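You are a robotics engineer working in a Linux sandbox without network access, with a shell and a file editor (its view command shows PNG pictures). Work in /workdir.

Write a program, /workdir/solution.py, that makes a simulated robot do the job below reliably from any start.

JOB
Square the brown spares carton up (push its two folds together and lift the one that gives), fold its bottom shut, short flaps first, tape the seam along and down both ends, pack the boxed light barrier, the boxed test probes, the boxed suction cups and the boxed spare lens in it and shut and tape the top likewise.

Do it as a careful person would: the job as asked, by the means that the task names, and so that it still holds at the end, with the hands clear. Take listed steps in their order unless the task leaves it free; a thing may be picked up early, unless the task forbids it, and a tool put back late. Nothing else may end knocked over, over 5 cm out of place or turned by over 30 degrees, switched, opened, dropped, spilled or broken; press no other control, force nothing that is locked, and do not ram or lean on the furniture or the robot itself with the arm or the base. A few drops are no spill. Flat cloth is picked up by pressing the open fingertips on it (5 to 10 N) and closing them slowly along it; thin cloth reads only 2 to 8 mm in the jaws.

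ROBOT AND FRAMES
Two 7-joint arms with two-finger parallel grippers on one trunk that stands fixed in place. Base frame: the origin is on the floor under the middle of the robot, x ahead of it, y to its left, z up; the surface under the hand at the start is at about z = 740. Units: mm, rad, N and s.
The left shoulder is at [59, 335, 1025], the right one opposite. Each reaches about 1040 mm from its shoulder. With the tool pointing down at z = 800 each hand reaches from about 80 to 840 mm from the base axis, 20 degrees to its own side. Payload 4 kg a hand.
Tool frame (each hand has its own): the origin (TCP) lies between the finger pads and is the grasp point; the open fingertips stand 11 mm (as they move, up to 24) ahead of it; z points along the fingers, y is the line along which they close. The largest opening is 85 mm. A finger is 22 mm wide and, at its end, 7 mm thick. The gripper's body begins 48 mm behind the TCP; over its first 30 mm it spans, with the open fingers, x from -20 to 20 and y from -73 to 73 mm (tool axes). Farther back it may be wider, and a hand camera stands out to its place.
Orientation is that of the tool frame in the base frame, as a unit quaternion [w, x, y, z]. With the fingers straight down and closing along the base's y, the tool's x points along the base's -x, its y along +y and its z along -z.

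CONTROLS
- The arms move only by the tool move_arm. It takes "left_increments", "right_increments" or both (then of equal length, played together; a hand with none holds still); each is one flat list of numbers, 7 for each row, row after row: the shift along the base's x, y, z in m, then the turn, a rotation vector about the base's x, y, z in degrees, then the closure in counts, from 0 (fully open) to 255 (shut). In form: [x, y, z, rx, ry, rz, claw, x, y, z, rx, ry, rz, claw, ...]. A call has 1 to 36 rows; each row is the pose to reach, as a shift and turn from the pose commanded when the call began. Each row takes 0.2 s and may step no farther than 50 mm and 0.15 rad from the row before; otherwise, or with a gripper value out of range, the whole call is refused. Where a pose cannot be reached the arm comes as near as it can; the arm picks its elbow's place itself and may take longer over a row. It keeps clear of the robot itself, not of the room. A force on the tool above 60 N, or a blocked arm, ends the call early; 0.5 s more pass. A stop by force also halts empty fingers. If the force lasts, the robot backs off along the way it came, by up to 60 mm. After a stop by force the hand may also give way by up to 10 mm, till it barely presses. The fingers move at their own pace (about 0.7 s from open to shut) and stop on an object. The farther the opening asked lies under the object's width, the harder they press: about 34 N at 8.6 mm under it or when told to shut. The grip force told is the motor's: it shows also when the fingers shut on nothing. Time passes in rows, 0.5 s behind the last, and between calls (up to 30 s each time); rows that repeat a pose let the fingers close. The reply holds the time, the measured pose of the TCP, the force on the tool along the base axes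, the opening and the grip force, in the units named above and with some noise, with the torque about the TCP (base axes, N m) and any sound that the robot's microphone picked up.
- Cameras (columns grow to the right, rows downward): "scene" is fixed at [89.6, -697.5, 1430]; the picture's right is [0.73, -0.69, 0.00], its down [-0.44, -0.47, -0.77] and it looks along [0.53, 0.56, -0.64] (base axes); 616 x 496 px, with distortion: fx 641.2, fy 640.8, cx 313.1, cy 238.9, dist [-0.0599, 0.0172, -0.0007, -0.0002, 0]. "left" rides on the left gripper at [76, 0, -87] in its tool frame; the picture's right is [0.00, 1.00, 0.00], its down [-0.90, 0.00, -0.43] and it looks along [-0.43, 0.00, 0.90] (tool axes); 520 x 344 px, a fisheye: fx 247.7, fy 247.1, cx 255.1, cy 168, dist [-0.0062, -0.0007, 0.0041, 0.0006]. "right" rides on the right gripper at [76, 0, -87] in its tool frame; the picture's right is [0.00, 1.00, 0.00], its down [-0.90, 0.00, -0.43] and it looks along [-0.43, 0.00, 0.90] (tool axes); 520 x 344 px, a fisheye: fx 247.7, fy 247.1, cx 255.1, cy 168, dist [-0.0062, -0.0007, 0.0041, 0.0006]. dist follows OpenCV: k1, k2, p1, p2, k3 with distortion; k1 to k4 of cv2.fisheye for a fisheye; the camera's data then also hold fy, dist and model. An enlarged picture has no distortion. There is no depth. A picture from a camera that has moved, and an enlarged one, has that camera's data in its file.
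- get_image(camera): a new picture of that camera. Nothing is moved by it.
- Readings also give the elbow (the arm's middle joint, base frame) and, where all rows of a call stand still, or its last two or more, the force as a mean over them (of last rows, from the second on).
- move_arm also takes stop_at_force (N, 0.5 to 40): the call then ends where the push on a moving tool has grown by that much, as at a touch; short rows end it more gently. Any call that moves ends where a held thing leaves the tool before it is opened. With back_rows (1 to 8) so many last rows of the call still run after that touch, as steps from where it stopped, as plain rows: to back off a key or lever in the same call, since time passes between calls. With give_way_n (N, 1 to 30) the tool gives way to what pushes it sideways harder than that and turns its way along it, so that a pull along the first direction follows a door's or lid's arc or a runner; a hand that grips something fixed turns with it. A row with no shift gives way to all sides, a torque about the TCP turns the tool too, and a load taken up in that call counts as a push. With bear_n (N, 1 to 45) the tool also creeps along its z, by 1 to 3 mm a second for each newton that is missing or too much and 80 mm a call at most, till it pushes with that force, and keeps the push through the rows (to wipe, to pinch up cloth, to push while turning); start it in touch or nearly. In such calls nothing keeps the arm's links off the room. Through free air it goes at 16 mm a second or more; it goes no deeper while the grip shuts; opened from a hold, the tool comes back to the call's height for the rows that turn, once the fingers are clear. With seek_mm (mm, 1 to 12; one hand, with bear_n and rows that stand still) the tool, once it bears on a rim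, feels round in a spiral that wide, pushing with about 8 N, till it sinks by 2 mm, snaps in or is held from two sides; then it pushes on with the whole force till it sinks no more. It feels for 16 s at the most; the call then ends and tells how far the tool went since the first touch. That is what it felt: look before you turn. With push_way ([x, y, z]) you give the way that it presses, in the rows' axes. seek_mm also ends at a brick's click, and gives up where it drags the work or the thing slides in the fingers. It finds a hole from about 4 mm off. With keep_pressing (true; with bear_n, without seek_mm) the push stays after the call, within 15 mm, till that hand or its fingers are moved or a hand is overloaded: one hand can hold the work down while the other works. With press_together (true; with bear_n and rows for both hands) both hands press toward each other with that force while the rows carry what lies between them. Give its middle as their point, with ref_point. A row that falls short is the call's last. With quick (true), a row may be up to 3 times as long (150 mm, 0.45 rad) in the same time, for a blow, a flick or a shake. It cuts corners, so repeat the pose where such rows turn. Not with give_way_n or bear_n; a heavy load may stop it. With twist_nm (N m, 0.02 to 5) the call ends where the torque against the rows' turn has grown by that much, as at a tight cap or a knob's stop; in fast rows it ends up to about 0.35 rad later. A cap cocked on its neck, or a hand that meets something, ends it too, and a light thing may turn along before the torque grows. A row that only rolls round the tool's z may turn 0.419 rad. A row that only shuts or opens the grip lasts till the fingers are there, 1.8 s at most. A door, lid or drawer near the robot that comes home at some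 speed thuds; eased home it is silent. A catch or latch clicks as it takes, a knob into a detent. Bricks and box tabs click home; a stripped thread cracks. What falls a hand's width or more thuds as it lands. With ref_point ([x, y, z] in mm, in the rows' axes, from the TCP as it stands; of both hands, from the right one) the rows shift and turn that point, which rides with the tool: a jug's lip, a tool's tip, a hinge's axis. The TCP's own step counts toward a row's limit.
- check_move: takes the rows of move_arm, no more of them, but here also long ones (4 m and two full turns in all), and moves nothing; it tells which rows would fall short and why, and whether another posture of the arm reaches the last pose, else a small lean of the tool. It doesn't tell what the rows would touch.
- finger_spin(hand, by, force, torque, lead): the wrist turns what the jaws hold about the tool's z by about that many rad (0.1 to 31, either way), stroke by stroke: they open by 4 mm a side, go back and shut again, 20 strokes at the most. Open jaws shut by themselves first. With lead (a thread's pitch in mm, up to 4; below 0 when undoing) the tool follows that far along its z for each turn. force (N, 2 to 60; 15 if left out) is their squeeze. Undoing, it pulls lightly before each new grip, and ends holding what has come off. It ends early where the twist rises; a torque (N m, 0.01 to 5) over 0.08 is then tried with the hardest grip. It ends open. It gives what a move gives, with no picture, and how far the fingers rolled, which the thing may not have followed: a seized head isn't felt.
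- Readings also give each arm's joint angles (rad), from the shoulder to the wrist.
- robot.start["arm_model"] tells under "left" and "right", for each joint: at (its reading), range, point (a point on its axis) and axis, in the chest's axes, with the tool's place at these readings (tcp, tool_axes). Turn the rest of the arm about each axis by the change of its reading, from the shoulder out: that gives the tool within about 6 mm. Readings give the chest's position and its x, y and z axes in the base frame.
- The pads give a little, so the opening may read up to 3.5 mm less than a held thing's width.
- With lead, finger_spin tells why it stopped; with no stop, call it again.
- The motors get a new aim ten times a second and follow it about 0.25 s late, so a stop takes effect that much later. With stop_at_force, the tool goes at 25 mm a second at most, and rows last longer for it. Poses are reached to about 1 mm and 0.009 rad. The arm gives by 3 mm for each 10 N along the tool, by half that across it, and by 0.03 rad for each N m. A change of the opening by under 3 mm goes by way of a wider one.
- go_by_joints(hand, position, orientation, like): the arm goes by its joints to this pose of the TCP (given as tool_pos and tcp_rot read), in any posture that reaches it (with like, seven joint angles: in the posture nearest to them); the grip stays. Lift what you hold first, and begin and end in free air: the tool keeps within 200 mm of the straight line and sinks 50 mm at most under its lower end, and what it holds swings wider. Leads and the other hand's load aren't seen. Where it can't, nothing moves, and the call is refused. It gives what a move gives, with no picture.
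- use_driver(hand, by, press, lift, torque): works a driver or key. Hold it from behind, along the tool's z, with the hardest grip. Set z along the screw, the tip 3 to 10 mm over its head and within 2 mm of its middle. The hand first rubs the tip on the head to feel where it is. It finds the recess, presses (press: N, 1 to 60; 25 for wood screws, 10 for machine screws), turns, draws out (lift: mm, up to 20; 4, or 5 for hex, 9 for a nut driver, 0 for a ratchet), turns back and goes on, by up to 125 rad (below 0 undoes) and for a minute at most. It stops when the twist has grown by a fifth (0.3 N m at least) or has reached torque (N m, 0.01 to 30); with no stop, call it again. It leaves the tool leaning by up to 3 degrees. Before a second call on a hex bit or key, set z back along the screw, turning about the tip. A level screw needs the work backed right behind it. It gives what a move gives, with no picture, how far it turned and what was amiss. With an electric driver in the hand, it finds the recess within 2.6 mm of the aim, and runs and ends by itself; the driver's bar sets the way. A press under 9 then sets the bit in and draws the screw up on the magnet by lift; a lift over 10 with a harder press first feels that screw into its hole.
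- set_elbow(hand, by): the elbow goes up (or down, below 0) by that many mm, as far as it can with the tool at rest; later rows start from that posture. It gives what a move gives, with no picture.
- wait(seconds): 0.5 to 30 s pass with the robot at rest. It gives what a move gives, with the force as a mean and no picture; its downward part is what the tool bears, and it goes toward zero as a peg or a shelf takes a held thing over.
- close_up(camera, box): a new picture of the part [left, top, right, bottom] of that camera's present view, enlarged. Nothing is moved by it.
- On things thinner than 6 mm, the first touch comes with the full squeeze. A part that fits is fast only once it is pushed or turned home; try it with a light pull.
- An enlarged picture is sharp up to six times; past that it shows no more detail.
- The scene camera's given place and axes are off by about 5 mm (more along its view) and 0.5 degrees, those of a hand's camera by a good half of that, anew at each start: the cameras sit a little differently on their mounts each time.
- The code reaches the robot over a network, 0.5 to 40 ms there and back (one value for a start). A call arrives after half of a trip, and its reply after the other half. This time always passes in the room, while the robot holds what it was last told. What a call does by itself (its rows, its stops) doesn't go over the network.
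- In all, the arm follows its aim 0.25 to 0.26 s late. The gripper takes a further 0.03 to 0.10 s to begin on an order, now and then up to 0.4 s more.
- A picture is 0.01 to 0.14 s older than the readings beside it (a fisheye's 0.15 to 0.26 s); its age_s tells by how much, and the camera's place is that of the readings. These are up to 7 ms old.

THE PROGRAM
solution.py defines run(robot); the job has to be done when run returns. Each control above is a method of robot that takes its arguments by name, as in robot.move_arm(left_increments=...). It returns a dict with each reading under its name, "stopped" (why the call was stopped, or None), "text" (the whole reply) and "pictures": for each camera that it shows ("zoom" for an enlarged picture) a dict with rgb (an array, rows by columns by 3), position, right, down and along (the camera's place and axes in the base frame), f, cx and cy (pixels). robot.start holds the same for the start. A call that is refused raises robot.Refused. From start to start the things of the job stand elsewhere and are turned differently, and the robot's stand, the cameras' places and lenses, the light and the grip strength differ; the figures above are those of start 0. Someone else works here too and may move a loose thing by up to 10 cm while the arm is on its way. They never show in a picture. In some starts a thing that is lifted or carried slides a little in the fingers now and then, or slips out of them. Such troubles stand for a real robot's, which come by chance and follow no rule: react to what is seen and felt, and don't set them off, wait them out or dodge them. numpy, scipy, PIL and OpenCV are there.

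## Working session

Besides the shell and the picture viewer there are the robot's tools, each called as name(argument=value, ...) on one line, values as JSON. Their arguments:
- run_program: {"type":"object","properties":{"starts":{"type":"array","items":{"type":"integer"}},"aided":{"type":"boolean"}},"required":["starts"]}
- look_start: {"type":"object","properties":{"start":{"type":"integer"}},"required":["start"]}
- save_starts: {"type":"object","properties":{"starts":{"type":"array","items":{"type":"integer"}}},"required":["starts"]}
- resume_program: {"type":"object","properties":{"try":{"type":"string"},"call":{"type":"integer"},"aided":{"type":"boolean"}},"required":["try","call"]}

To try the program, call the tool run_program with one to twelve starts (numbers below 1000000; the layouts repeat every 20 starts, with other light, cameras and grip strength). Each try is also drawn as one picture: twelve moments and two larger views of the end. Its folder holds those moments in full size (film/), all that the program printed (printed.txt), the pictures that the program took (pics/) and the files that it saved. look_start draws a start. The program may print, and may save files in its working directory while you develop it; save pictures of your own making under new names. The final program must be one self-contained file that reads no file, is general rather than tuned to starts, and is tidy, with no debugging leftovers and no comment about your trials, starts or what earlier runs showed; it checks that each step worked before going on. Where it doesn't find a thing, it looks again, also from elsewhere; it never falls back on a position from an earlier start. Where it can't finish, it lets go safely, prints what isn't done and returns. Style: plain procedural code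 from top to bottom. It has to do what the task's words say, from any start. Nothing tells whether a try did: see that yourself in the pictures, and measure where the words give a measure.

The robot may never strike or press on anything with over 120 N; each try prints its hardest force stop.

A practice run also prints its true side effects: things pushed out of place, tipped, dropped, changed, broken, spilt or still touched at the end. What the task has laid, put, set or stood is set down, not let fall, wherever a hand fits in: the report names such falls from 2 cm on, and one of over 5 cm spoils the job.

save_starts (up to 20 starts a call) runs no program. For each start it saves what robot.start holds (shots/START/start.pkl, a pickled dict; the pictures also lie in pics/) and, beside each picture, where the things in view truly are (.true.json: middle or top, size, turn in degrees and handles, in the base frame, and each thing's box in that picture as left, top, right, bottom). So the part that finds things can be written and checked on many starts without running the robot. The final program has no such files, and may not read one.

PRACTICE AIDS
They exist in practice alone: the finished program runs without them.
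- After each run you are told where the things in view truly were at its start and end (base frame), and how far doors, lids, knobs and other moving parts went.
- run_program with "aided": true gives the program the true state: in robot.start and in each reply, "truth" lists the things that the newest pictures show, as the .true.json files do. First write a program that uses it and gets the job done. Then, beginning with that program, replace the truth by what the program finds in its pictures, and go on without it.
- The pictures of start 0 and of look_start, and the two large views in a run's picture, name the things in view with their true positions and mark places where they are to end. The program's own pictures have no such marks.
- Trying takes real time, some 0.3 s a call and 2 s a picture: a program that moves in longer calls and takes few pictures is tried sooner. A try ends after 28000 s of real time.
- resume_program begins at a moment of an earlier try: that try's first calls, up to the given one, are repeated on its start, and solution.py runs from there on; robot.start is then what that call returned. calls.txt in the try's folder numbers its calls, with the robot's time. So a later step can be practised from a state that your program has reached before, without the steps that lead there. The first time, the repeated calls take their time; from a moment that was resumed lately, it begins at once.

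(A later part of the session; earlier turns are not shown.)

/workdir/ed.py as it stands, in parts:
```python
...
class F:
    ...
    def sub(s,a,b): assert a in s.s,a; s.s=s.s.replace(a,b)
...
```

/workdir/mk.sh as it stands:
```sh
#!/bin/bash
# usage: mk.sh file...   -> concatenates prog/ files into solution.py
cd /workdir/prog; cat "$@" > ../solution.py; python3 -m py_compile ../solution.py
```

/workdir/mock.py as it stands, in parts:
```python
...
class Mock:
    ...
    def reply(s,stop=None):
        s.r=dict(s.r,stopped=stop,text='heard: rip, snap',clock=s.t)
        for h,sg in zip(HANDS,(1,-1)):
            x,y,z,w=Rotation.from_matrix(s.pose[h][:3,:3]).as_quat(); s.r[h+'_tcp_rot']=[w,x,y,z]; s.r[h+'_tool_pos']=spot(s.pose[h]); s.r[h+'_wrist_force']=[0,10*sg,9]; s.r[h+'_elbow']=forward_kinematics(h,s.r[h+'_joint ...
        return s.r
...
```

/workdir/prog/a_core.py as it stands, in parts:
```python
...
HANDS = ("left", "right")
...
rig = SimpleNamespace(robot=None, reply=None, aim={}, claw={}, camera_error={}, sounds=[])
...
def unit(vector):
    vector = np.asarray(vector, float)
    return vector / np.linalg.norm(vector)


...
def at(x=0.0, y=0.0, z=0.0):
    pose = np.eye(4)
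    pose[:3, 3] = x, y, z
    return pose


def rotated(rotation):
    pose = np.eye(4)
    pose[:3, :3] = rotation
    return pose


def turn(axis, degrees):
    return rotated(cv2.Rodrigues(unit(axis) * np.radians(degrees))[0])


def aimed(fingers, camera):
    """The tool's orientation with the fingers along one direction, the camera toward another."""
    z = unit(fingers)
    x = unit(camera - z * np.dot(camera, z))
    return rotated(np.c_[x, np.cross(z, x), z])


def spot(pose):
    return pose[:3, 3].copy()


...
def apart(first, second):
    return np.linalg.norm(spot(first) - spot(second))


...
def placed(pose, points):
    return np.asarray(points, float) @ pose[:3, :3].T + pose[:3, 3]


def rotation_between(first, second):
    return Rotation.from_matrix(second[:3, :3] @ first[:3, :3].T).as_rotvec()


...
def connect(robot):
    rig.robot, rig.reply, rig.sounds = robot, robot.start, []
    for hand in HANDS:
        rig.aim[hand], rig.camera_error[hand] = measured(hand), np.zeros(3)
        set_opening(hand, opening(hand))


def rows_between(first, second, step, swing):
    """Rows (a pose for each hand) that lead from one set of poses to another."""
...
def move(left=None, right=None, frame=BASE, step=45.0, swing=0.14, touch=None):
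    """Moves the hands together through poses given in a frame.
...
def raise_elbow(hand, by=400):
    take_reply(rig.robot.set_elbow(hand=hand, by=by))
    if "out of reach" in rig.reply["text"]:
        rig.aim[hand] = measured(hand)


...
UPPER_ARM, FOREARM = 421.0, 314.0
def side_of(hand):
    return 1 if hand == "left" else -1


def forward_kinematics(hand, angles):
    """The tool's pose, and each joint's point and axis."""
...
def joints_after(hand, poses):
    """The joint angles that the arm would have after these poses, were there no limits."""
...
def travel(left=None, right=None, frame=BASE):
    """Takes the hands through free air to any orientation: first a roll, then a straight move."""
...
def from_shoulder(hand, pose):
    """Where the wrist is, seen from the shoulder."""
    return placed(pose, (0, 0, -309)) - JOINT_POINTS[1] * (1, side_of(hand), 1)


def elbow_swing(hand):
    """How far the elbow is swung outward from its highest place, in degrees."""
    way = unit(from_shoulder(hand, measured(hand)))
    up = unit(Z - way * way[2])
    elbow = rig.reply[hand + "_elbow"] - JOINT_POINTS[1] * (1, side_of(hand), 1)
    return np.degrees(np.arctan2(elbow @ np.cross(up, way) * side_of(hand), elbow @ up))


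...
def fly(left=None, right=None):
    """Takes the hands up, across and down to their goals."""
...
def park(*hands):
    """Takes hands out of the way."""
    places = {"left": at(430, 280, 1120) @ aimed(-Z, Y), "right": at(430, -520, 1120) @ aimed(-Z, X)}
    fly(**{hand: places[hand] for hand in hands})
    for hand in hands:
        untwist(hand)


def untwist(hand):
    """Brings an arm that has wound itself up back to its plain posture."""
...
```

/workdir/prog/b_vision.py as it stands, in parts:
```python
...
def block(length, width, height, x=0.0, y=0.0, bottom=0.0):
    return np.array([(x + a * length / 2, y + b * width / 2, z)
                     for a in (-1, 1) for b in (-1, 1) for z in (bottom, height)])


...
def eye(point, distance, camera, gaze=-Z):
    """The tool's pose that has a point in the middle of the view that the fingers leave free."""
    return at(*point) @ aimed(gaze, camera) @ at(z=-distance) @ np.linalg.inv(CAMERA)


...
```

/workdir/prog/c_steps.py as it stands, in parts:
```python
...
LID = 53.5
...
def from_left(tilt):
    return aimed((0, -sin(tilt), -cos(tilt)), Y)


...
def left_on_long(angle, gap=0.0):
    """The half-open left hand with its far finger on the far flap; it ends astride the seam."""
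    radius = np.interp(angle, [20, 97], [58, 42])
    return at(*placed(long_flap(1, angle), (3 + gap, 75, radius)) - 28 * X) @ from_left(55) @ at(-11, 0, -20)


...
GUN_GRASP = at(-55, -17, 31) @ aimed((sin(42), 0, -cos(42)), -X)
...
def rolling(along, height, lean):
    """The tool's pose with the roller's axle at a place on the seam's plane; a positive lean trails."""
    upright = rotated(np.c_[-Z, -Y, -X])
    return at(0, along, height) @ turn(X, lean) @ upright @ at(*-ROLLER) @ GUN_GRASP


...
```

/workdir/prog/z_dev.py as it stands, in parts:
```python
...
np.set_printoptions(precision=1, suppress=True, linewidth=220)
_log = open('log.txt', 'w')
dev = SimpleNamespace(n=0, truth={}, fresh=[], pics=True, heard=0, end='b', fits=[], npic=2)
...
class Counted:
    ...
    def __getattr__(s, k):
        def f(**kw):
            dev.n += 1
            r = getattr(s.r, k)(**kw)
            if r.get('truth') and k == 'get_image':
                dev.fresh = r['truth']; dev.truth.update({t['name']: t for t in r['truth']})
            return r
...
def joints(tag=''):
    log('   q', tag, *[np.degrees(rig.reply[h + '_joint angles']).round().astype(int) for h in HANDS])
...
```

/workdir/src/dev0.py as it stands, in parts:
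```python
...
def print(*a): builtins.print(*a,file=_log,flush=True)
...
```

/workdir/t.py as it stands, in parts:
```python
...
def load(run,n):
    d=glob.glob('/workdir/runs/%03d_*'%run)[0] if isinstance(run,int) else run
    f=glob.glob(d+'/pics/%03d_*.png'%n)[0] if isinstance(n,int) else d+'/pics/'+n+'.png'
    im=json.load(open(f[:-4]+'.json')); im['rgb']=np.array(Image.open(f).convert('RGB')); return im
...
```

View /workdir/v/a.png

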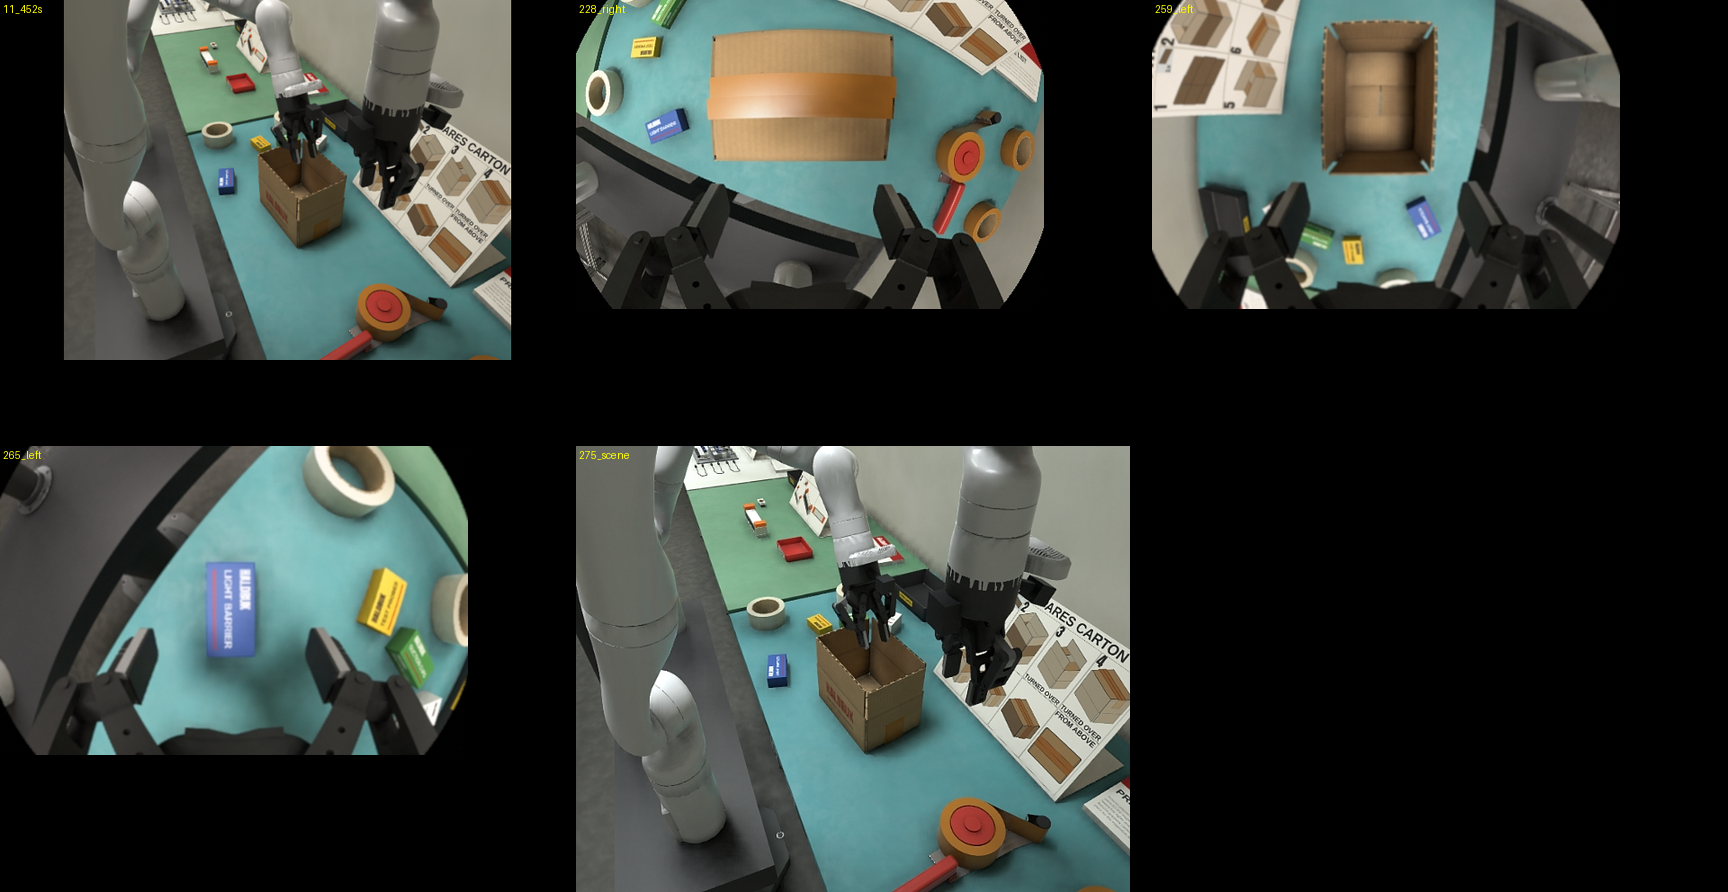

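```bash
cd /workdir; cat mock.py; cat ed.py; cat /tmp/arm.py | head -60; python3 - <<'E'
import pickle
s=pickle.load(open('shots/0/start.pkl','rb'))
print(s.keys()); print(s['arm_model']['right'])
E
```

```text
# kinematic smoke test: no physics, things are where the truth files say
import os,sys,json,glob,pickle,numpy as np
os.makedirs('/tmp/mock',exist_ok=True); os.chdir('/tmp/mock')
exec(open('/workdir/solution.py').read())
class Mock:
    class Refused(Exception): pass
    def __init__(s,st):
        s.start=pickle.load(open(f'/workdir/shots/{st}/start.pkl','rb')); s.start['text']=''; s.r=dict(s.start); s.pose={}; s.t=0; s.warn=set()
        rig.reply=s.start
        for h in HANDS: s.pose[h]=measured(h)
    def reply(s,stop=None):
        s.r=dict(s.r,stopped=stop,text='heard: rip, snap',clock=s.t)
        for h,sg in zip(HANDS,(1,-1)):
            x,y,z,w=Rotation.from_matrix(s.pose[h][:3,:3]).as_quat(); s.r[h+'_tcp_rot']=[w,x,y,z]; s.r[h+'_tool_pos']=spot(s.pose[h]); s.r[h+'_wrist_force']=[0,10*sg,9]; s.r[h+'_elbow']=forward_kinematics(h,s.r[h+'_joint angles'])[1][3]
        return s.r
    def move_arm(s,stop_at_force=None,**k):
        import inspect
        for h in HANDS:
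            if h+'_increments' not in k: continue
            rows=np.reshape(k[h+'_increments'],(-1,7)); assert len(rows)<=36; last=s.pose[h]; P=[]
            for r in rows:
                p=at(*(spot(s.pose[h])+r[:3]*1000))@rotated(Rotation.from_rotvec(np.radians(r[3:6])).as_matrix()@s.pose[h][:3,:3]); P.append(p)
                rv=rotation_between(last,p); assert apart(last,p)<=50.01 and (np.linalg.norm(rv)<=.1501 or abs(rv@p[:3,2])>.999*np.linalg.norm(rv) and np.linalg.norm(rv)<.419),(apart(last,p),rv)
                d=np.linalg.norm(from_shoulder(h,p)); last=p
                if wrist_bend(h,p)>111: s.warn.add((h,'J6',[f.function for f in inspect.stack() if f.function not in('move_arm','f','send_rows','move','travel','fly','move_one','go_to_look','locate')][0]))
                if not 250<d<730: s.warn.add((h,'far' if d>500 else 'near',[f.function for f in inspect.stack() if f.function not in('move_arm','f','send_rows','move','travel','fly','move_one')][0]))
            q=joints_after(h,P); s.r[h+'_joint angles']=q; s.pose[h]=last; s.r[h+'_grip_width']=85-rows[-1,6]/3
            if abs(q[6])>3.05: s.warn.add((h,'J7',[f.function for f in inspect.stack() if f.function not in('move_arm','f','send_rows','move','travel','fly','move_one')][0]))
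        s.t+=.2*len(rows)+.5
        return s.reply('stopped in row %d: the force changed by as much as was asked'%len(rows) if stop_at_force and len(rows)<36 and rows[-1,2]<0 and 'take_box' not in [f.function for f in inspect.stack()] else None)
    def wait(s,seconds): s.t+=seconds; return s.reply()
    def set_elbow(s,hand,by):
        s.t+=2; q=np.array(s.r[hand+'_joint angles'])
        for _ in range(60*(by>0)):
            T,P,A=forward_kinematics(hand,q); J=np.r_[np.cross(A,spot(T)-P).T/300,A.T]; n=np.linalg.svd(J)[2][-1]; g=np.cross(A[:3],P[3]-P[:3])[:,2]@n[:3]
            q+=n*np.clip(g/300,-.08,.08)+np.linalg.pinv(J)@np.r_[(spot(s.pose[hand])-spot(T))/300,rotation_between(T,s.pose[hand])]
        s.r[hand+'_joint angles']=q; return s.reply()
    def go_by_joints(s,hand,position,orientation,like):
        s.r[hand+'_joint angles']=np.array(like,float); rig.reply=s.r; a=rig.aim[hand]; rig.aim[hand]=forward_kinematics(hand,like)[0]; s.r[hand+'_joint angles']=joints_after(hand,[a]); return s.reply()
    def get_image(s,camera): return s.start
_snap={}
def snapshot(hand):
    if hand not in _snap: _snap[hand]=view_of(hand,rig.robot.start['pictures'][hand])
    return _snap[hand]
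def refit(view,thing): return True
def holds_box(box): return True
def holds_gun(): return True
def share_of(*a): return 1.0
def calibrate(h,t):
    for camera, gaze in ((-Y, -Z), (Y, -Z), (Y, (0, -0.6, -1))): locate(h, t, lambda pose: eye(spot(pose) + 40*Z, 240, camera, gaze))
def seek(views,thing):
    n={'tape gun':'red tape gun','carton':'brown spares carton'}.get(thing.name,thing.name)
    t=T.get(n) or {'tape gun':dict(centre=[439,T.get('brown spares carton',{'centre':[0,-250]})['centre'][1]-350],yaw=10),'carton':dict(centre=[521,-283],yaw=-153)}[thing.name]
    thing.pose=at(*t['centre'][:2],TABLE)@turn(Z,t['yaw']+90*('carton' in n or 'lens' in n))@at(0,-70*('carton' in n),0)
_pp=plan_places
def plan_places():
    bench.free=filled([block(500,1200,0,spot(bench.gun.pose)[0]-15,-150)]); _pp()
for st in map(int,sys.argv[1:]):
    T={}
    for f in glob.glob(f'/workdir/shots/{st}/pics/*.true.json'):
        for t in json.load(open(f))['things']: T[t['name']]=t
    m=Mock(st); dev.n=0; run(m); print(st,'t%.0f #%d'%(m.t,dev.n),sorted(m.warn))
# edit helper: with F('prog/x.py') as f: f.sub(a,b); f.between(a,b,new)
class F:
    def __init__(s,p): s.p='/workdir/'+p; s.s=open(s.p).read()
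    def __enter__(s): return s
    def __exit__(s,t,*a):
        if not t: open(s.p,'w').write(s.s)
    def sub(s,a,b): assert a in s.s,a; s.s=s.s.replace(a,b)
    def between(s,a,b,new): i=s.s.index(a); j=s.s.index(b,i) if b else len(s.s); s.s=s.s[:i]+new+s.s[j:]
exec(open('/workdir/u.py').read()); exec(open('/workdir/prog/c_steps.py').read())
def segd(a,b,c,d):
    s=np.linspace(0,1,25)[:,None]; P=a+s*(b-a); Q=c+s*(d-c); return np.linalg.norm(P[:,None]-Q[None],axis=2).min()
def links_q(h,q):
    T,P,A=forward_kinematics(h,q); return [P[1],P[3],P[5],placed(T,(0,0,-60))]
def links(h,T,sw):
    S=JOINT_POINTS[1]*(1,side_of(h),1); w=from_shoulder(h,T); d=np.linalg.norm(w); n=w/d; a=(d*d+421**2-314**2)/(2*d); r=np.sqrt(max(421**2-a*a,0))
    up=unit(Z-n*n[2]); out=np.cross(up,n)*side_of(h)
    return [S,S+a*n+r*(up*cos(sw)+out*sin(sw)),S+w,placed(T,(0,0,-60))]
def table(L,R): return np.array([[segd(L[i],L[i+1],R[j],R[j+1]) for j in range(3)] for i in range(3)])
def bend(L): return np.degrees(np.arccos(unit(L[2]-L[1])@unit(L[3]-L[2])))
if __name__=='__main__':
    L=links_q('left',[0.4,1.0,0,1.1,-1.0,1.3,-1.1]); R=links_q('right',[-1.4,-0.4,-2.5,1.7,0.8,1.1,-1.0]); print(np.array(L),np.array(R),table(L,R),sep='\n')
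    for c in ((467,-162,13.7),(466,-204,15),(450,-147,10),(450,-190,10)):
      for mid in (121.5,54):
        K=at(*c[:2],740+mid)@turn(Z,c[2]); steady=K@at(40,-15,LID)@turn(Z,-40)@from_left(55)@at(-11,0,-20)
        o=[]
        for sw in (0,20,40,60):
            L=links('left',steady,sw)
            o.append(min(table(L,links('right',K@rolling(*p),0)).min() for p in ((103,LID+8,-35),(110,LID+6,-43),(108,LID,-52),(107,0,-52),(115,0,-30))))
        print(c,mid,np.array(o),'reach',np.linalg.norm(from_shoulder('left',steady)).round(),[round(bend(links('left',steady,s))) for s in (0,40)])
dict_keys(['stopped', 'text', 'clock', 'left_tool_pos', 'left_tcp_rot', 'left_wrist_force', 'left_moment', 'left_grip_width', 'left_gripper_force', 'left_joint angles', 'left_elbow', 'right_tool_pos', 'right_tcp_rot', 'right_wrist_force', 'right_moment', 'right_grip_width', 'right_gripper_force', 'right_joint angles', 'right_elbow', 'chest position', 'chest axes', 'pictures', 'arm_model'])
{'at': [-0.46914, 0.54524, -1.12504, 1.46608, 0.49253, 1.43623, 2.47802], 'range': [[-3.05433, 3.05433], [-2.19911, 2.19911], [-3.05433, 3.05433], [0.03491, 2.53073], [-3.05433, 3.05433], [-2.04204, 2.04204], [-3.05433, 3.05433]], 'point': [[60.0, -330.0, -128.4], [57.6, -334.8, 0.0], [152.0, -389.8, 179.9], [246.2, -434.5, 362.7], [405.8, -302.6, 338.0], [488.5, -237.9, 323.9], [488.6, -237.7, 156.5]], 'axis': [[0.0, 0.0, 1.0], [0.4521, 0.8919, 0.0], [-0.4626, 0.2345, -0.855], [-0.4932, 0.7334, 0.468], [-0.7811, -0.6101, 0.1329], [-0.6157, 0.788, -0.0008], [-0.0016, -0.0002, 1.0]], 'slides': [False, False, False, False, False, False, False], 'tcp': [488.8, -237.7, 14.4], 'tool_axes': [[-1.0, 0.0004, -0.0016], [0.0004, 1.0, 0.0002], [0.0016, 0.0002, -1.0]]}
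```

```bash
cd /workdir; python3 - <<'E'
from ed import F
with F('prog/z_dev.py') as f:
    f.sub("""            r = getattr(s.r, k)(**kw)
""","""            r = getattr(s.r, k)(**kw)
            pickle.dump((dev.n, k, kw, {a: b for a, b in r.items() if a not in ('pictures',)}), _calls); _calls.flush()
""")
    f.sub("_log = open('log.txt', 'w')","_log = open('log.txt', 'w'); _calls = open('calls.pkl', 'wb')")
E
cat > prog/x1.py <<'E'

def run(robot):
    dev.aided = False
    connect(Counted(robot))
    move(**{hand: at(z=1130 - spot(rig.aim[hand])[2]) @ rig.aim[hand] for hand in HANDS})
    untwist('right'); park('left'); move(at(400, 420, 1120) @ aimed(-Z, Y))
    gun = at(439, -566, 740) @ turn(Z, 10); K = at(467, -210, 861.5) @ turn(Z, 18.3)
    def go(p, tag):
        for row in rows_between(rig.aim, {'right': p}, 135, .42): move(right=row['right'])
        joints(tag)
    fly(right=gun @ eye((-35, 0, 50), 240, -Y)); joints('look')
    travel(right=at(z=130) @ gun @ GUN_GRASP); joints('pre'); raise_elbow('right'); joints('raised')
    go(at(z=250) @ gun @ GUN_GRASP, 'up')
    for p in [(-190, 90, 45), (-110, 0, 45), (-108, 50, 45), (-97, LID + 7, -15), (15, LID + 7, -10), (92, LID + 7, -30)]: go(K @ rolling(*p), str(p))
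    raise_elbow('right'); joints('raised')
    for p in [(108, LID, -52), (107, 0, -52), (120, 0, -20), (160, 130, -20)]: go(K @ rolling(*p), str(p))
    go(at(z=250) @ gun @ GUN_GRASP, 'up')
    raise_elbow('right'); joints('raised')
    go(at(z=130) @ gun @ GUN_GRASP, 'low')
    raise_elbow('right', -60); joints('lowered')
    raise_elbow('right', -60); joints('lowered')
E
./mk.sh a_core.py b_vision.py c_steps.py z_dev.py x1.py
```

```text
(no output)
```

run_program(starts=[4])

```text
start 4: the program ran to its end; ended at 67 s after 44 calls; force stops 0; side effects: none; picture: runs/049_start4/film.png
truly, at the start (base frame, mm): brown spares carton middle [453.0, -171.0, 742.0], turned -79.0 degrees; boxed light barrier middle [315.0, 10.0, 756.0], turned -53.0 degrees; brown spares carton inside top [409.0, -180.0, 813.0], turned -79.0 degrees; boxed test probes middle [457.0, 158.0, 753.0], turned 103.0 degrees; boxed suction cups middle [507.0, 37.0, 757.0], turned -11.0 degrees; boxed spare lens middle [637.0, 83.0, 760.0], turned -53.0 degrees; brown spares carton back wall middle [479.0, -309.0, 751.0], turned to 178.0 degrees (shut 90.0, open 0.0); brown spares carton back top flap middle [564.0, -292.0, 751.0], turned to 0.0 degrees (shut 90.0, open 0.0); brown spares carton back bottom flap middle [394.0, -325.0, 751.0], turned to 0.0 degrees (shut 90.0, open 0.0); brown spares carton left wall middle [447.0, -142.0, 748.0], turned to 2.0 degrees (shut 90.0, open 0.0); brown spares carton front top flap middle [537.0, -155.0, 742.0], turned to 0.0 degrees (shut 90.0, open 0.0); brown spares carton left top flap middle [528.0, -126.0, 748.0], turned to 0.0 degrees (shut 90.0, open 0.0); brown spares carton front bottom flap middle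 [368.0, -188.0, 742.0], turned to 0.0 degrees (shut 90.0, open 0.0); brown spares carton left bottom flap middle [366.0, -157.0, 748.0], turned to 0.0 degrees (shut 90.0, open 0.0); leaflet middle [764.0, -337.0, 873.0], turned -87.0 degrees; cream tape roll middle [330.0, 260.0, 764.0], turned -90.0 degrees
truly, at the end (base frame, mm): brown spares carton middle [453.0, -171.0, 742.0], turned -79.0 degrees; boxed light barrier middle [315.0, 10.0, 756.0], turned -53.0 degrees; brown spares carton inside top [409.0, -180.0, 813.0], turned -79.0 degrees; boxed test probes middle [457.0, 158.0, 753.0], turned 103.0 degrees; boxed suction cups middle [507.0, 37.0, 757.0], turned -11.0 degrees; boxed spare lens middle [637.0, 83.0, 760.0], turned -53.0 degrees; red tape gun middle [439.0, -566.0, 769.0], turned 10.0 degrees; brown tape roll middle [360.0, -760.0, 764.0], turned -90.0 degrees; brown spares carton right bottom flap middle [404.0, -354.0, 744.0], turned to -0.0 degrees (shut 90.0, open 0.0); brown tape roll middle [580.0, -760.0, 764.0], turned -90.0 degrees; brown spares carton back bottom flap middle [394.0, -325.0, 751.0], turned to 0.0 degrees (shut 90.0, open 0.0); brown spares carton right wall middle [485.0, -338.0, 744.0], turned to 2.0 degrees (shut 90.0, open 0.0); brown spares carton back wall middle [479.0, -309.0, 751.0], turned to 178.0 degrees (shut 90.0, open 0.0); brown spares carton back top flap middle [564.0, -292.0, 751.0], turned to 0.0 degrees (shut 90.0, open 0.0); cream tape roll middle [330.0, 260.0, 764.0], turned -90.0 degrees; brown spares carton front bottom flap middle [368.0, -188.0, 742.0], turned to 0.0 degrees (shut 90.0, open 0.0)
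truly, parts that move: brown spares carton back wall turns from 90 (shut) to 0 (open) degrees: 178 at the start, 178 to 178 on the way, 178 at the end; brown spares carton back top flap turns from 90 (shut) to 0 (open) degrees: 0 at the start, 0 to 0 on the way, 0 at the end; brown spares carton back bottom flap turns from 90 (shut) to 0 (open) degrees: 0 at the start, 0 to 0 on the way, 0 at the end; brown spares carton left wall turns from 90 (shut) to 0 (open) degrees: 2 at the start, 2 to 2 on the way, 2 at the end; brown spares carton front top flap turns from 90 (shut) to 0 (open) degrees: 0 at the start, 0 to 0 on the way, 0 at the end; brown spares carton left top flap turns from 90 (shut) to 0 (open) degrees: 0 at the start, 0 to 0 on the way, 0 at the end; brown spares carton front bottom flap turns from 90 (shut) to 0 (open) degrees: 0 at the start, 0 to 0 on the way, 0 at the end; brown spares carton left bottom flap turns from 90 (shut) to 0 (open) degrees: 0 at the start, 0 to 0 on the way, 0 at the end
```

```bash
cd /workdir; cat runs/049_start4/log.txt; cat > /tmp/val.py <<'E'
import pickle,sys
exec(open('/workdir/prog/a_core.py').read())
np.set_printoptions(precision=1,suppress=True,linewidth=200)
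def load(p):
    o=[]; f=open(p,'rb')
    try:
        while 1: o.append(pickle.load(f))
    except EOFError: return o
def pose_of(r,h):
    w,x,y,z=r[h+'_tcp_rot']; return at(*r[h+'_tool_pos'])@rotated(Rotation.from_quat([x,y,z,w]).as_matrix())
if __name__=='__main__':
  C=load(sys.argv[1]); prev=None
  for n,k,kw,r in C:
    if 'right_joint angles' not in r: continue
    if prev is not None:
        for h in HANDS:
            q0=np.array(prev[h+'_joint angles']); q1=np.array(r[h+'_joint angles'])
            if np.abs(q1-q0).max()<.02: continue
            s=''
            if k=='move_arm':
                rig.reply=prev; rig.aim={h:pose_of(prev,h)}; P0=rig.aim[h]
                P=[at(*(spot(P0)+row[:3]*1000))@rotated(Rotation.from_rotvec(np.radians(row[3:6])).as_matrix()@P0[:3,:3]) for row in np.reshape(kw[h+'_increments'],(-1,7))]
                s=np.degrees(q1-joints_after(h,P)).round().astype(int)
            rig.reply=r
            print(n,k[:5],h[0],np.degrees(q1).round().astype(int),'err',s,'sw %.0f'%elbow_swing(h))
    prev=r
E
python3 /tmp/val.py runs/049_start4/calls.pkl
```

```text
VARIANT 1
   q look [ 35   6  57  89  -5  88 -68] [ 26  21  61 116 -14  46 -39]
   q pre [ 35   6  57  89  -5  88 -68] [-27  33  56 129 -80  72 -34]
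   q raised [ 35   6  57  89  -5  88 -68] [-41  27  35 128 -77  59 -36]
   q up [ 35   6  57  89  -5  88 -68] [-35  11  39 118 -57  63 -65]
   q (-190, 90, 45) [ 35   6  57  89  -5  88 -68] [-43  40  14  77 -66  94  67]
   q (-110, 0, 45) [ 35   6  57  89  -5  88 -68] [-40  39  12  99 -69  81  85]
   q (-108, 50, 45) [ 35   6  57  89  -5  88 -68] [-40  34  12  97 -67  84  78]
   q (-97, 60.5, -15) [ 35   6  57  89  -5  87 -68] [-27 -14 -24 124 -29  22  47]
   q (15, 60.5, -10) [ 35   6  57  89  -5  87 -68] [-34 -21 -43 123 -26  25  28]
   q (92, 60.5, -30) [ 35   6  57  89  -5  88 -68] [-50 -43 -75 112 -11  35   0]
   q raised [ 35   6  57  89  -5  88 -68] [ -63  -11 -121  112   54   51  -61]
   q (108, 53.5, -52) [ 35   6  57  89  -5  88 -68] [ -76  -32 -143  102   55   64  -61]
   q (107, 0, -52) [ 35   6  57  89  -5  88 -68] [ -85  -35 -156  106   61   64  -72]
   q (120, 0, -20) [ 35   6  57  89  -5  88 -68] [ -85   -7 -144  122   66   42  -80]
   q (160, 130, -20) [ 35   6  57  89  -5  88 -68] [ -78   -2 -143  100   51   63  -57]
   q up [ 35   6  57  89  -5  88 -68] [ -82   98 -158  116   82  115  160]
   q raised [ 35   6  57  89  -5  88 -68] [-110   76 -123  116   65   70  175]
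   q low [ 35   6  57  89  -5  88 -68] [-111   87 -109  126   82   62  173]
   q lowered [ 35   6  57  89  -5  88 -68] [-108   95 -117  126   84   73  171]
   q lowered [ 35   6  57  89  -5  88 -68] [-102  103 -127  126   87   86  170]
2 move_ l [  58   24   43   66  -16   96 -109] err [ 7  2 12  0 -5  1  4] sw -22
3 move_ l [ 46   9  47  85  -7  88 -90] err [-2  0 -2  0  0  0 -1] sw -10
4 move_ l [ 35   6  57  89  -5  88 -68] err [ 2  0  2  0 -1  0  1] sw -9
5 move_ r [ 49  21  60  74 -18  95 -73] err [ 42   5  65   1 -20   3  19] sw -27
6 move_ r [ 36  10  67 103  -1  65 -49] err [-1  0 -1  0  0  0  0] sw -14
7 move_ r [ 26  21  61 116 -14  46 -39] err [1 0 1 0 0 1 0] sw -22
8 move_ r [ 36  44  95 117 -45  63 -98] err [ 0  8  8  0 -8  7  9] sw -56
9 move_ r [-27  33  56 129 -80  72 -34] err [-2 -2 -3  0  1 -3 -1] sw -29
10 set_e r [-41  27  35 128 -77  59 -36] err  sw -15
11 move_ r [-35  11  39 118 -57  63 -65] err [0 0 0 0 0 0 0] sw -7
12 move_ r [-38  13  36 120 -67  66 -37] err [0 0 0 0 0 0 0] sw -8
13 move_ r [-41  18  32 119 -73  71 -12] err [ 0  0  0  0  0  0 -1] sw -11
14 move_ r [-44  22  28 115 -76  78  10] err [0 0 0 0 0 0 0] sw -11
15 move_ r [-45  27  24 109 -76  83  28] err [0 0 0 0 0 0 0] sw -11
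16 move_ r [-46  32  20 100 -74  87  44] err [0 0 0 0 0 0 0] sw -10
17 move_ r [-45  36  17  89 -71  91  56] err [0 0 0 0 0 0 0] sw -10
18 move_ r [-43  40  14  77 -66  94  67] err [0 0 0 0 0 0 0] sw -8
19 move_ r [-40  39  12  99 -69  81  85] err [-1  0 -1  0  0  0  0] sw -7
20 move_ r [-40  34  12  97 -67  84  78] err [0 0 0 0 0 0 0] sw -6
21 move_ r [-30  15  12 111 -65  65  85] err [-1  0 -1  0  0  0  0] sw -3
22 move_ r [-19  -3   5 121 -57  40  79] err [-1  0  0  0  0  0  0] sw 0
23 move_ r [-27 -14 -24 124 -29  22  47] err [-4  0 -3  0 -4  1  4] sw -12
24 move_ r [-34 -21 -43 123 -26  25  28] err [ 0  0 -1  0  1  0 -1] sw -27
25 move_ r [-47 -34 -62 120 -23  29  18] err [-1 -1  0  0 -2  0  2] sw -52
26 move_ r [-50 -43 -75 112 -11  35   0] err [  2   5  -4   0  12  -2 -11] sw -61
27 set_e r [ -63  -11 -121  112   54   51  -61] err  sw -14
28 move_ r [ -76  -32 -143  102   55   64  -61] err [ -8   4 -14   0   8   6  -7] sw -22
29 move_ r [ -85  -35 -156  106   61   64  -72] err [ -8   3 -12   1   6   6  -5] sw -16
30 move_ r [ -83  -22 -149  115   63   52  -77] err [ 3 -1  5  0 -1 -2  1] sw -14
31 move_ r [ -85   -7 -144  122   66   42  -80] err [2 0 1 0 0 0 0] sw -8
32 move_ r [ -81   -3 -144  112   57   52  -67] err [2 0 2 0 0 0 0] sw -6
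33 move_ r [ -78   -2 -143  100   51   63  -57] err [2 0 2 0 0 0 0] sw -5
34 move_ r [ -82   11 -149  115   60   60  -39] err [-6 -1 -4  0 -1 -2  1] sw 5
35 move_ r [ -81   26 -147  126   67   62  -17] err [0 0 0 0 0 0 0] sw 23
36 move_ r [ -81   43 -147  133   71   68   13] err [0 0 0 0 0 0 0] sw 62
37 move_ r [ -81   61 -148  133   72   80   47] err [ 1  0  0  0  0  2 -1] sw 110
38 move_ r [ -82   77 -151  131   72   92   84] err [ 1  1 -1  0  0  1 -1] sw 135
39 move_ r [ -82   90 -155  124   75  105  122] err [ 1  1 -2  0  0  2 -1] sw 148
40 move_ r [ -82   98 -158  116   82  115  160] err [ 1  0 -1  0  1  1  0] sw 155
41 set_e r [-110   76 -123  116   65   70  175] err  sw 105
42 move_ r [-111   87 -109  126   82   62  173] err [ 0  0  0  0  0 -1  0] sw 103
43 set_e r [-108   95 -117  126   84   73  171] err  sw 114
44 set_e r [-102  103 -127  126   87   86  170] err  sw 127
```

```bash
cd /workdir; cat > /tmp/sw.py <<'E'
exec(open('/workdir/u.py').read()); exec(open('/workdir/prog/c_steps.py').read())
np.set_printoptions(precision=1,suppress=True,linewidth=200)
def posture(hand, pose, swing):
    side, wrist = side_of(hand), from_shoulder(hand, pose)
    span, way = np.linalg.norm(wrist), unit(wrist)
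    along = (span ** 2 + UPPER_ARM ** 2 - FOREARM ** 2) / (2 * span)
    elbow = along * way + np.sqrt(max(UPPER_ARM ** 2 - along ** 2, 0)) * placed(turn(way, -side * swing), unit(Z - way * way[2]))
    frame, angles = Rotation.identity(), []
    for link in (elbow, wrist - elbow):
        x, y, z = frame.inv().apply(unit(link))
        angles += [np.arctan2(y, x), np.arccos(z)]
        frame = frame * Rotation.from_euler("ZY", angles[-2:])
    angles += list((frame.inv() * Rotation.from_matrix((pose @ turn(Z, 180))[:3, :3])).as_euler("ZYZ"))
    return np.array(angles) * (-side, 1, side, 1, side, 1, side)
def setq(h,q):
    T,P,A=forward_kinematics(h,q); x,y,z,w=Rotation.from_matrix(T[:3,:3]).as_quat()
    rig.reply=dict(rig.reply or {},**{h+'_joint angles':q,h+'_elbow':P[3],h+'_tcp_rot':[w,x,y,z],h+'_tool_pos':spot(T)}); rig.aim[h]=T
def walk(h,P,tag=None):
    Q=[]
    for p in P:
        for row in rows_between(rig.aim,{h:p},45,.14):
            setq(h,joints_after(h,[row[h]])); Q.append(np.r_[np.degrees(rig.reply[h+'_joint angles']),elbow_swing(h)])
    Q=np.array(Q)
    if tag: print('   %-8s'%tag,Q[-1].round().astype(int),' J2min %.0f J6 %.0f..%.0f J7 %.0f'%(Q[:,1].min(),Q[:,5].min(),Q[:,5].max(),abs(Q[:,6]).max()))
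    return Q
if __name__=='__main__':
  for h in HANDS:
    p=at(400,100,950)@aimed((0.2,0.1,-1),(1,.3,0)); q=posture(h,p,30); setq(h,q); print(apart(rig.aim[h],p),np.linalg.norm(rotation_between(rig.aim[h],p)),elbow_swing(h))
  gun = at(439, -566, 740) @ turn(Z, 10)
  for mid in (121.5,54):
   K = at(460, -200, 740+mid) @ turn(Z, 17)
   for s0 in (10,25,40,55):
    print(mid,s0); up=at(z=250)@gun@GUN_GRASP; setq('right',posture('right',up,s0))
    walk('right',[K@rolling(*p) for p in [(-190, 90, 45), (-110, 0, 45), (-108, 50, 45)]],'start')
    walk('right',[K@rolling(*p) for p in [(-97, LID + 7, -15), (15, LID + 7, -10), (92, LID + 7, -30)]],'end')
    walk('right',[K@rolling(*p) for p in [(108, LID, -52), (107, 0, -52)]],'wall')
    walk('right',[K@rolling(*p) for p in [(120, 0, -20), (160, 130, -20)]],'off')
    walk('right',[up],'up'); walk('right',[gun@GUN_GRASP],'down')
E
python3 /tmp/sw.py
```

```text
11.352672579262615 4.673908121754865e-16 30.116502631035534
7.4656282199844135 2.9103738267483497e-16 30.701762514069337
121.5 10
   start    [-87  53 -70 100 -17  47  40  52]  J2min 13 J6 41..62 J7 69
   end      [-225   18 -279  113   44   47  -55  -24]  J2min 14 J6 19..47 J7 55
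   wall     [-241   48 -299  104   34   50  -51  -41]  J2min 27 J6 49..56 J7 51
   off      [-213   10 -272  100   40   59  -50  -16]  J2min 10 J6 32..59 J7 62
   up       [-110   77 -123  116   66   71  174  106]  J2min 8 J6 29..71 J7 174
   down     [-113  105  -95  129  102   61  176  105]  J2min 81 J6 61..68 J7 176
121.5 25
   start    [-89  73 -96  99  26  48   3  84]  J2min 24 J6 26..64 J7 89
   end      [-122   -8 -191  112   64   64  -71   -1]  J2min -8 J6 23..64 J7 71
   wall     [-109  -36 -193  103   72   83  -80    6]  J2min -36 J6 72..86 J7 80
   off      [-126   -3 -195   99   53   67  -60   -3]  J2min -29 J6 51..77 J7 85
   up       [-103   84 -132  116   72   83  169  120]  J2min 1 J6 39..83 J7 169
   down     [-110  116 -107  129  103   77  179  121]  J2min 89 J6 77..81 J7 179
121.5 40
   start    [ -86   85 -109  100   45   56  -14  102]  J2min 35 J6 26..70 J7 113
   end      [ -86   -9 -151  111   59   58  -67   -9]  J2min -9 J6 39..58 J7 67
   wall     [ -84  -37 -154  102   58   65  -70  -17]  J2min -37 J6 62..70 J7 70
   off      [ -86   -4 -152   98   50   64  -58   -6]  J2min -30 J6 45..64 J7 80
   up       [ -88   95 -151  116   80  106  161  146]  J2min -0 J6 60..106 J7 161
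   down     [ -95  134 -135  129  108  105  184  150]  J2min 101 J6 105..106 J7 184
121.5 55
   start    [ -82   92 -119  100   56   65  -23  115]  J2min 45 J6 31..76 J7 138
   end      [ -62  -14 -120  110   51   51  -60  -18]  J2min -14 J6 51..62 J7 70
   wall     [ -69  -44 -130  102   43   54  -58  -34]  J2min -44 J6 53..59 J7 58
   off      [ -57   -8 -119   97   44   61  -53  -13]  J2min -37 J6 36..61 J7 71
   up       [ -68  100 -175  117   86  134  155  176]  J2min -2 J6 62..134 J7 155
   down     [ -70  142 -170  130  115  128  192  174]  J2min 107 J6 128..134 J7 192
54 10
   start    [-86  60 -67 103 -13  40  44  55]  J2min 14 J6 35..56 J7 68
   end      [-229   48 -262  121  -13   27   -7  -60]  J2min 8 J6 1..33 J7 46
   wall     [-234   75 -276  107  -14   40  -15  -75]  J2min 56 J6 32..43 J7 15
   off      [-224   41 -252  110  -13   40   -7  -59]  J2min 41 J6 13..40 J7 14
   up       [-114   71 -117  116   60   62  180   96]  J2min 25 J6 16..62 J7 180
   down     [-114   94  -85  129  101   47  173   91]  J2min 74 J6 47..58 J7 179
54 25
   start    [-89  79 -91 103  31  43   5  84]  J2min 25 J6 23..59 J7 89
   end      [-140  -16 -214  120   75   66  -88    8]  J2min -16 J6 4..66 J7 88
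   wall     [-120  -47 -210  106   81   92  -92   21]  J2min -47 J6 77..93 J7 92
   off      [-149   -7 -222  109   62   64  -75    3]  J2min -40 J6 56..85 J7 105
   up       [-108   79 -126  116   68   75  172  111]  J2min -2 J6 23..75 J7 172
   down     [-113  108  -99  129  102   66  177  110]  J2min 84 J6 66..72 J7 177
54 40
   start    [ -87   91 -104  103   50   53  -11  101]  J2min 35 J6 23..66 J7 113
   end      [ -76  -18 -136  118   60   45  -76  -17]  J2min -18 J6 26..48 J7 82
   wall     [ -77  -48 -144  104   52   54  -73  -27]  J2min -48 J6 49..59 J7 73
   off      [ -73   -9 -136  107   51   53  -66  -11]  J2min -41 J6 28..53 J7 92
   up       [ -86   96 -154  116   81  110  160  150]  J2min -5 J6 53..110 J7 160
   down     [ -93  136 -139  129  109  108  185  153]  J2min 102 J6 108..109 J7 185
54 55
   start    [ -84   98 -113  103   60   62  -19  114]  J2min 45 J6 28..73 J7 138
   end      [ 25  27 -64 117  80  85 -93  28]  J2min 11 J6 51..85 J7 93
   wall     [ 53  54 -47 104  85 106 -95  37]  J2min 34 J6 94..108 J7 95
   off      [ 14  20 -74 106  72  81 -83  25]  J2min 20 J6 77..101 J7 108
   up       [ -68  100 -174  117   86  134  155  175]  J2min 11 J6 66..134 J7 155
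   down     [ -71  142 -169  130  115  127  192  174]  J2min 106 J6 127..134 J7 192
```

```bash
cd /workdir; cat > /tmp/sw2.py <<'E'
exec(open('/tmp/sw.py').read().split("if __name__")[0])
GUN=np.vstack([block(140,26,42,-85,-17,16),block(108,108,53,35,10,5),block(30,30,55,140,-50,3)])
def jpath(h,q0,q1,pts=None):
    T=[forward_kinematics(h,q0+(q1-q0)*s)[0] for s in np.linspace(0,1,21)]; P=np.array([spot(t) for t in T]); d=unit(P[-1]-P[0]+1e-6)
    off=P-P[0]; dev=np.linalg.norm(off-np.clip(off@d,0,np.linalg.norm(off[-1]))[:,None]*d,axis=1).max()
    s='dev %.0f sink %.0f'%(dev,min(P[0,2],P[-1,2])-P[:,2].min())
    if pts is not None:
        G=np.vstack([placed(t@np.linalg.inv(GUN_GRASP),pts) for t in T]); s+=' gun zmin %.0f, xmax(z<1020) %.0f'%(G[:,2].min(),G[G[:,2]<1020,0].max(initial=0))
    return s,P
for gx,gy in ((410,-416),(410,-616),(539,-416),(539,-616),(439,-566)):
  gun = at(gx, gy, 740) @ turn(Z, 10)
  for lift in (250,330,400):
    up=at(z=lift)@gun@GUN_GRASP; setq('right',posture('right',at(z=130)@gun@GUN_GRASP,-10)); walk('right',[up]); qu=rig.reply['right_joint angles']
    q0=np.radians([-78,-2,-143,100,51,63,-57])
    print(gx,gy,lift,np.degrees(qu).round(),jpath('right',q0,qu,GUN)[0])
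for mid in (121.5,54):
    K = at(460, -200, 740+mid) @ turn(Z, 17); waiting = K@at(150, 130, LID + 50) @ turn(Z, -40) @ from_left(55) @ at(-11, 0, -20)
    q0,q1=posture('left',waiting,0),posture('left',waiting,55); s,P=jpath('left',q0,q1); print(np.degrees(q0),np.degrees(q1),s,P[10]-P[0])
    hold=K@at(z=27)@left_on_long(97); q0=posture('left',hold,5); s,P=jpath('left',q0,q1); print(np.degrees(q0),s,placed(np.linalg.inv(K),P[::4]).round().tolist())
E
python3 /tmp/sw2.py
```

```text
410 -416 250 [-25. -13.  27. 138. -49.  43. -85.] dev 68 sink 23 gun zmin 827, xmax(z<1020) 574
410 -416 330 [ -28.  -19.   20.  125.  -36.   54. -105.] dev 77 sink 51 gun zmin 860, xmax(z<1020) 554
410 -416 400 [ -28.  -21.   18.  114.  -31.   64. -116.] dev 90 sink 79 gun zmin 891, xmax(z<1020) 539
410 -616 250 [-56.  15.  24. 112. -54.  67. -63.] dev 65 sink 6 gun zmin 879, xmax(z<1020) 589
410 -616 330 [-54.   9.  25. 102. -48.  75. -76.] dev 76 sink 39 gun zmin 898, xmax(z<1020) 580
410 -616 400 [-53.   7.  25.  92. -45.  83. -86.] dev 86 sink 70 gun zmin 920, xmax(z<1020) 541
539 -416 250 [ -9.   2.  26. 126. -60.  34. -89.] dev 86 sink 3 gun zmin 866, xmax(z<1020) 703
539 -416 330 [  -7.   -4.   25.  115.  -39.   42. -114.] dev 72 sink 32 gun zmin 892, xmax(z<1020) 652
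539 -416 400 [  -8.   -7.   23.  104.  -30.   52. -127.] dev 68 sink 59 gun zmin 919, xmax(z<1020) 596
539 -616 250 [-40.  21.  23. 102. -59.  59. -76.] dev 56 sink 1 gun zmin 908, xmax(z<1020) 711
539 -616 330 [-39.  16.  25.  93. -52.  67. -89.] dev 61 sink 21 gun zmin 924, xmax(z<1020) 655
539 -616 400 [-38.  14.  26.  83. -48.  75. -98.] dev 64 sink 50 gun zmin 943, xmax(z<1020) 588
439 -566 250 [-45.  10.  26. 118. -56.  60. -67.] dev 70 sink 11 gun zmin 867, xmax(z<1020) 611
439 -566 330 [-43.   4.  26. 108. -47.  68. -82.] dev 77 sink 44 gun zmin 888, xmax(z<1020) 595
439 -566 400 [-42.   1.  26.  97. -43.  76. -93.] dev 85 sink 74 gun zmin 912, xmax(z<1020) 570
[ 11.6  51.9   0.   60.9 -53.6  85.8 -65. ] [-11.5  64.1 -62.8  60.9  -1.9  71.1 -92.9] dev 42 sink 29 [-30.7   0.1 -28.9]
[  27.6   28.1  -10.2  119.  -116.3   29.1  -33.6] dev 103 sink 0 [[-3.0, 80.0, 96.0], [-42.0, 28.0, 130.0], [-58.0, 18.0, 158.0], [-34.0, 39.0, 170.0], [37.0, 78.0, 161.0], [150.0, 138.0, 134.0]]
[ 11.6  56.6  -0.   64.3 -54.4  81.  -58.4] [-11.8  69.  -60.7  64.3  -0.5  65.7 -88.5] dev 45 sink 28 [-35.9   1.7 -27.9]
[  29.2   37.5   -8.2  121.6 -131.    36.1  -15.2] dev 116 sink 0 [[-3.0, 80.0, 96.0], [-48.0, 27.0, 135.0], [-67.0, 20.0, 170.0], [-44.0, 42.0, 183.0], [29.0, 81.0, 169.0], [151.0, 138.0, 134.0]]
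```

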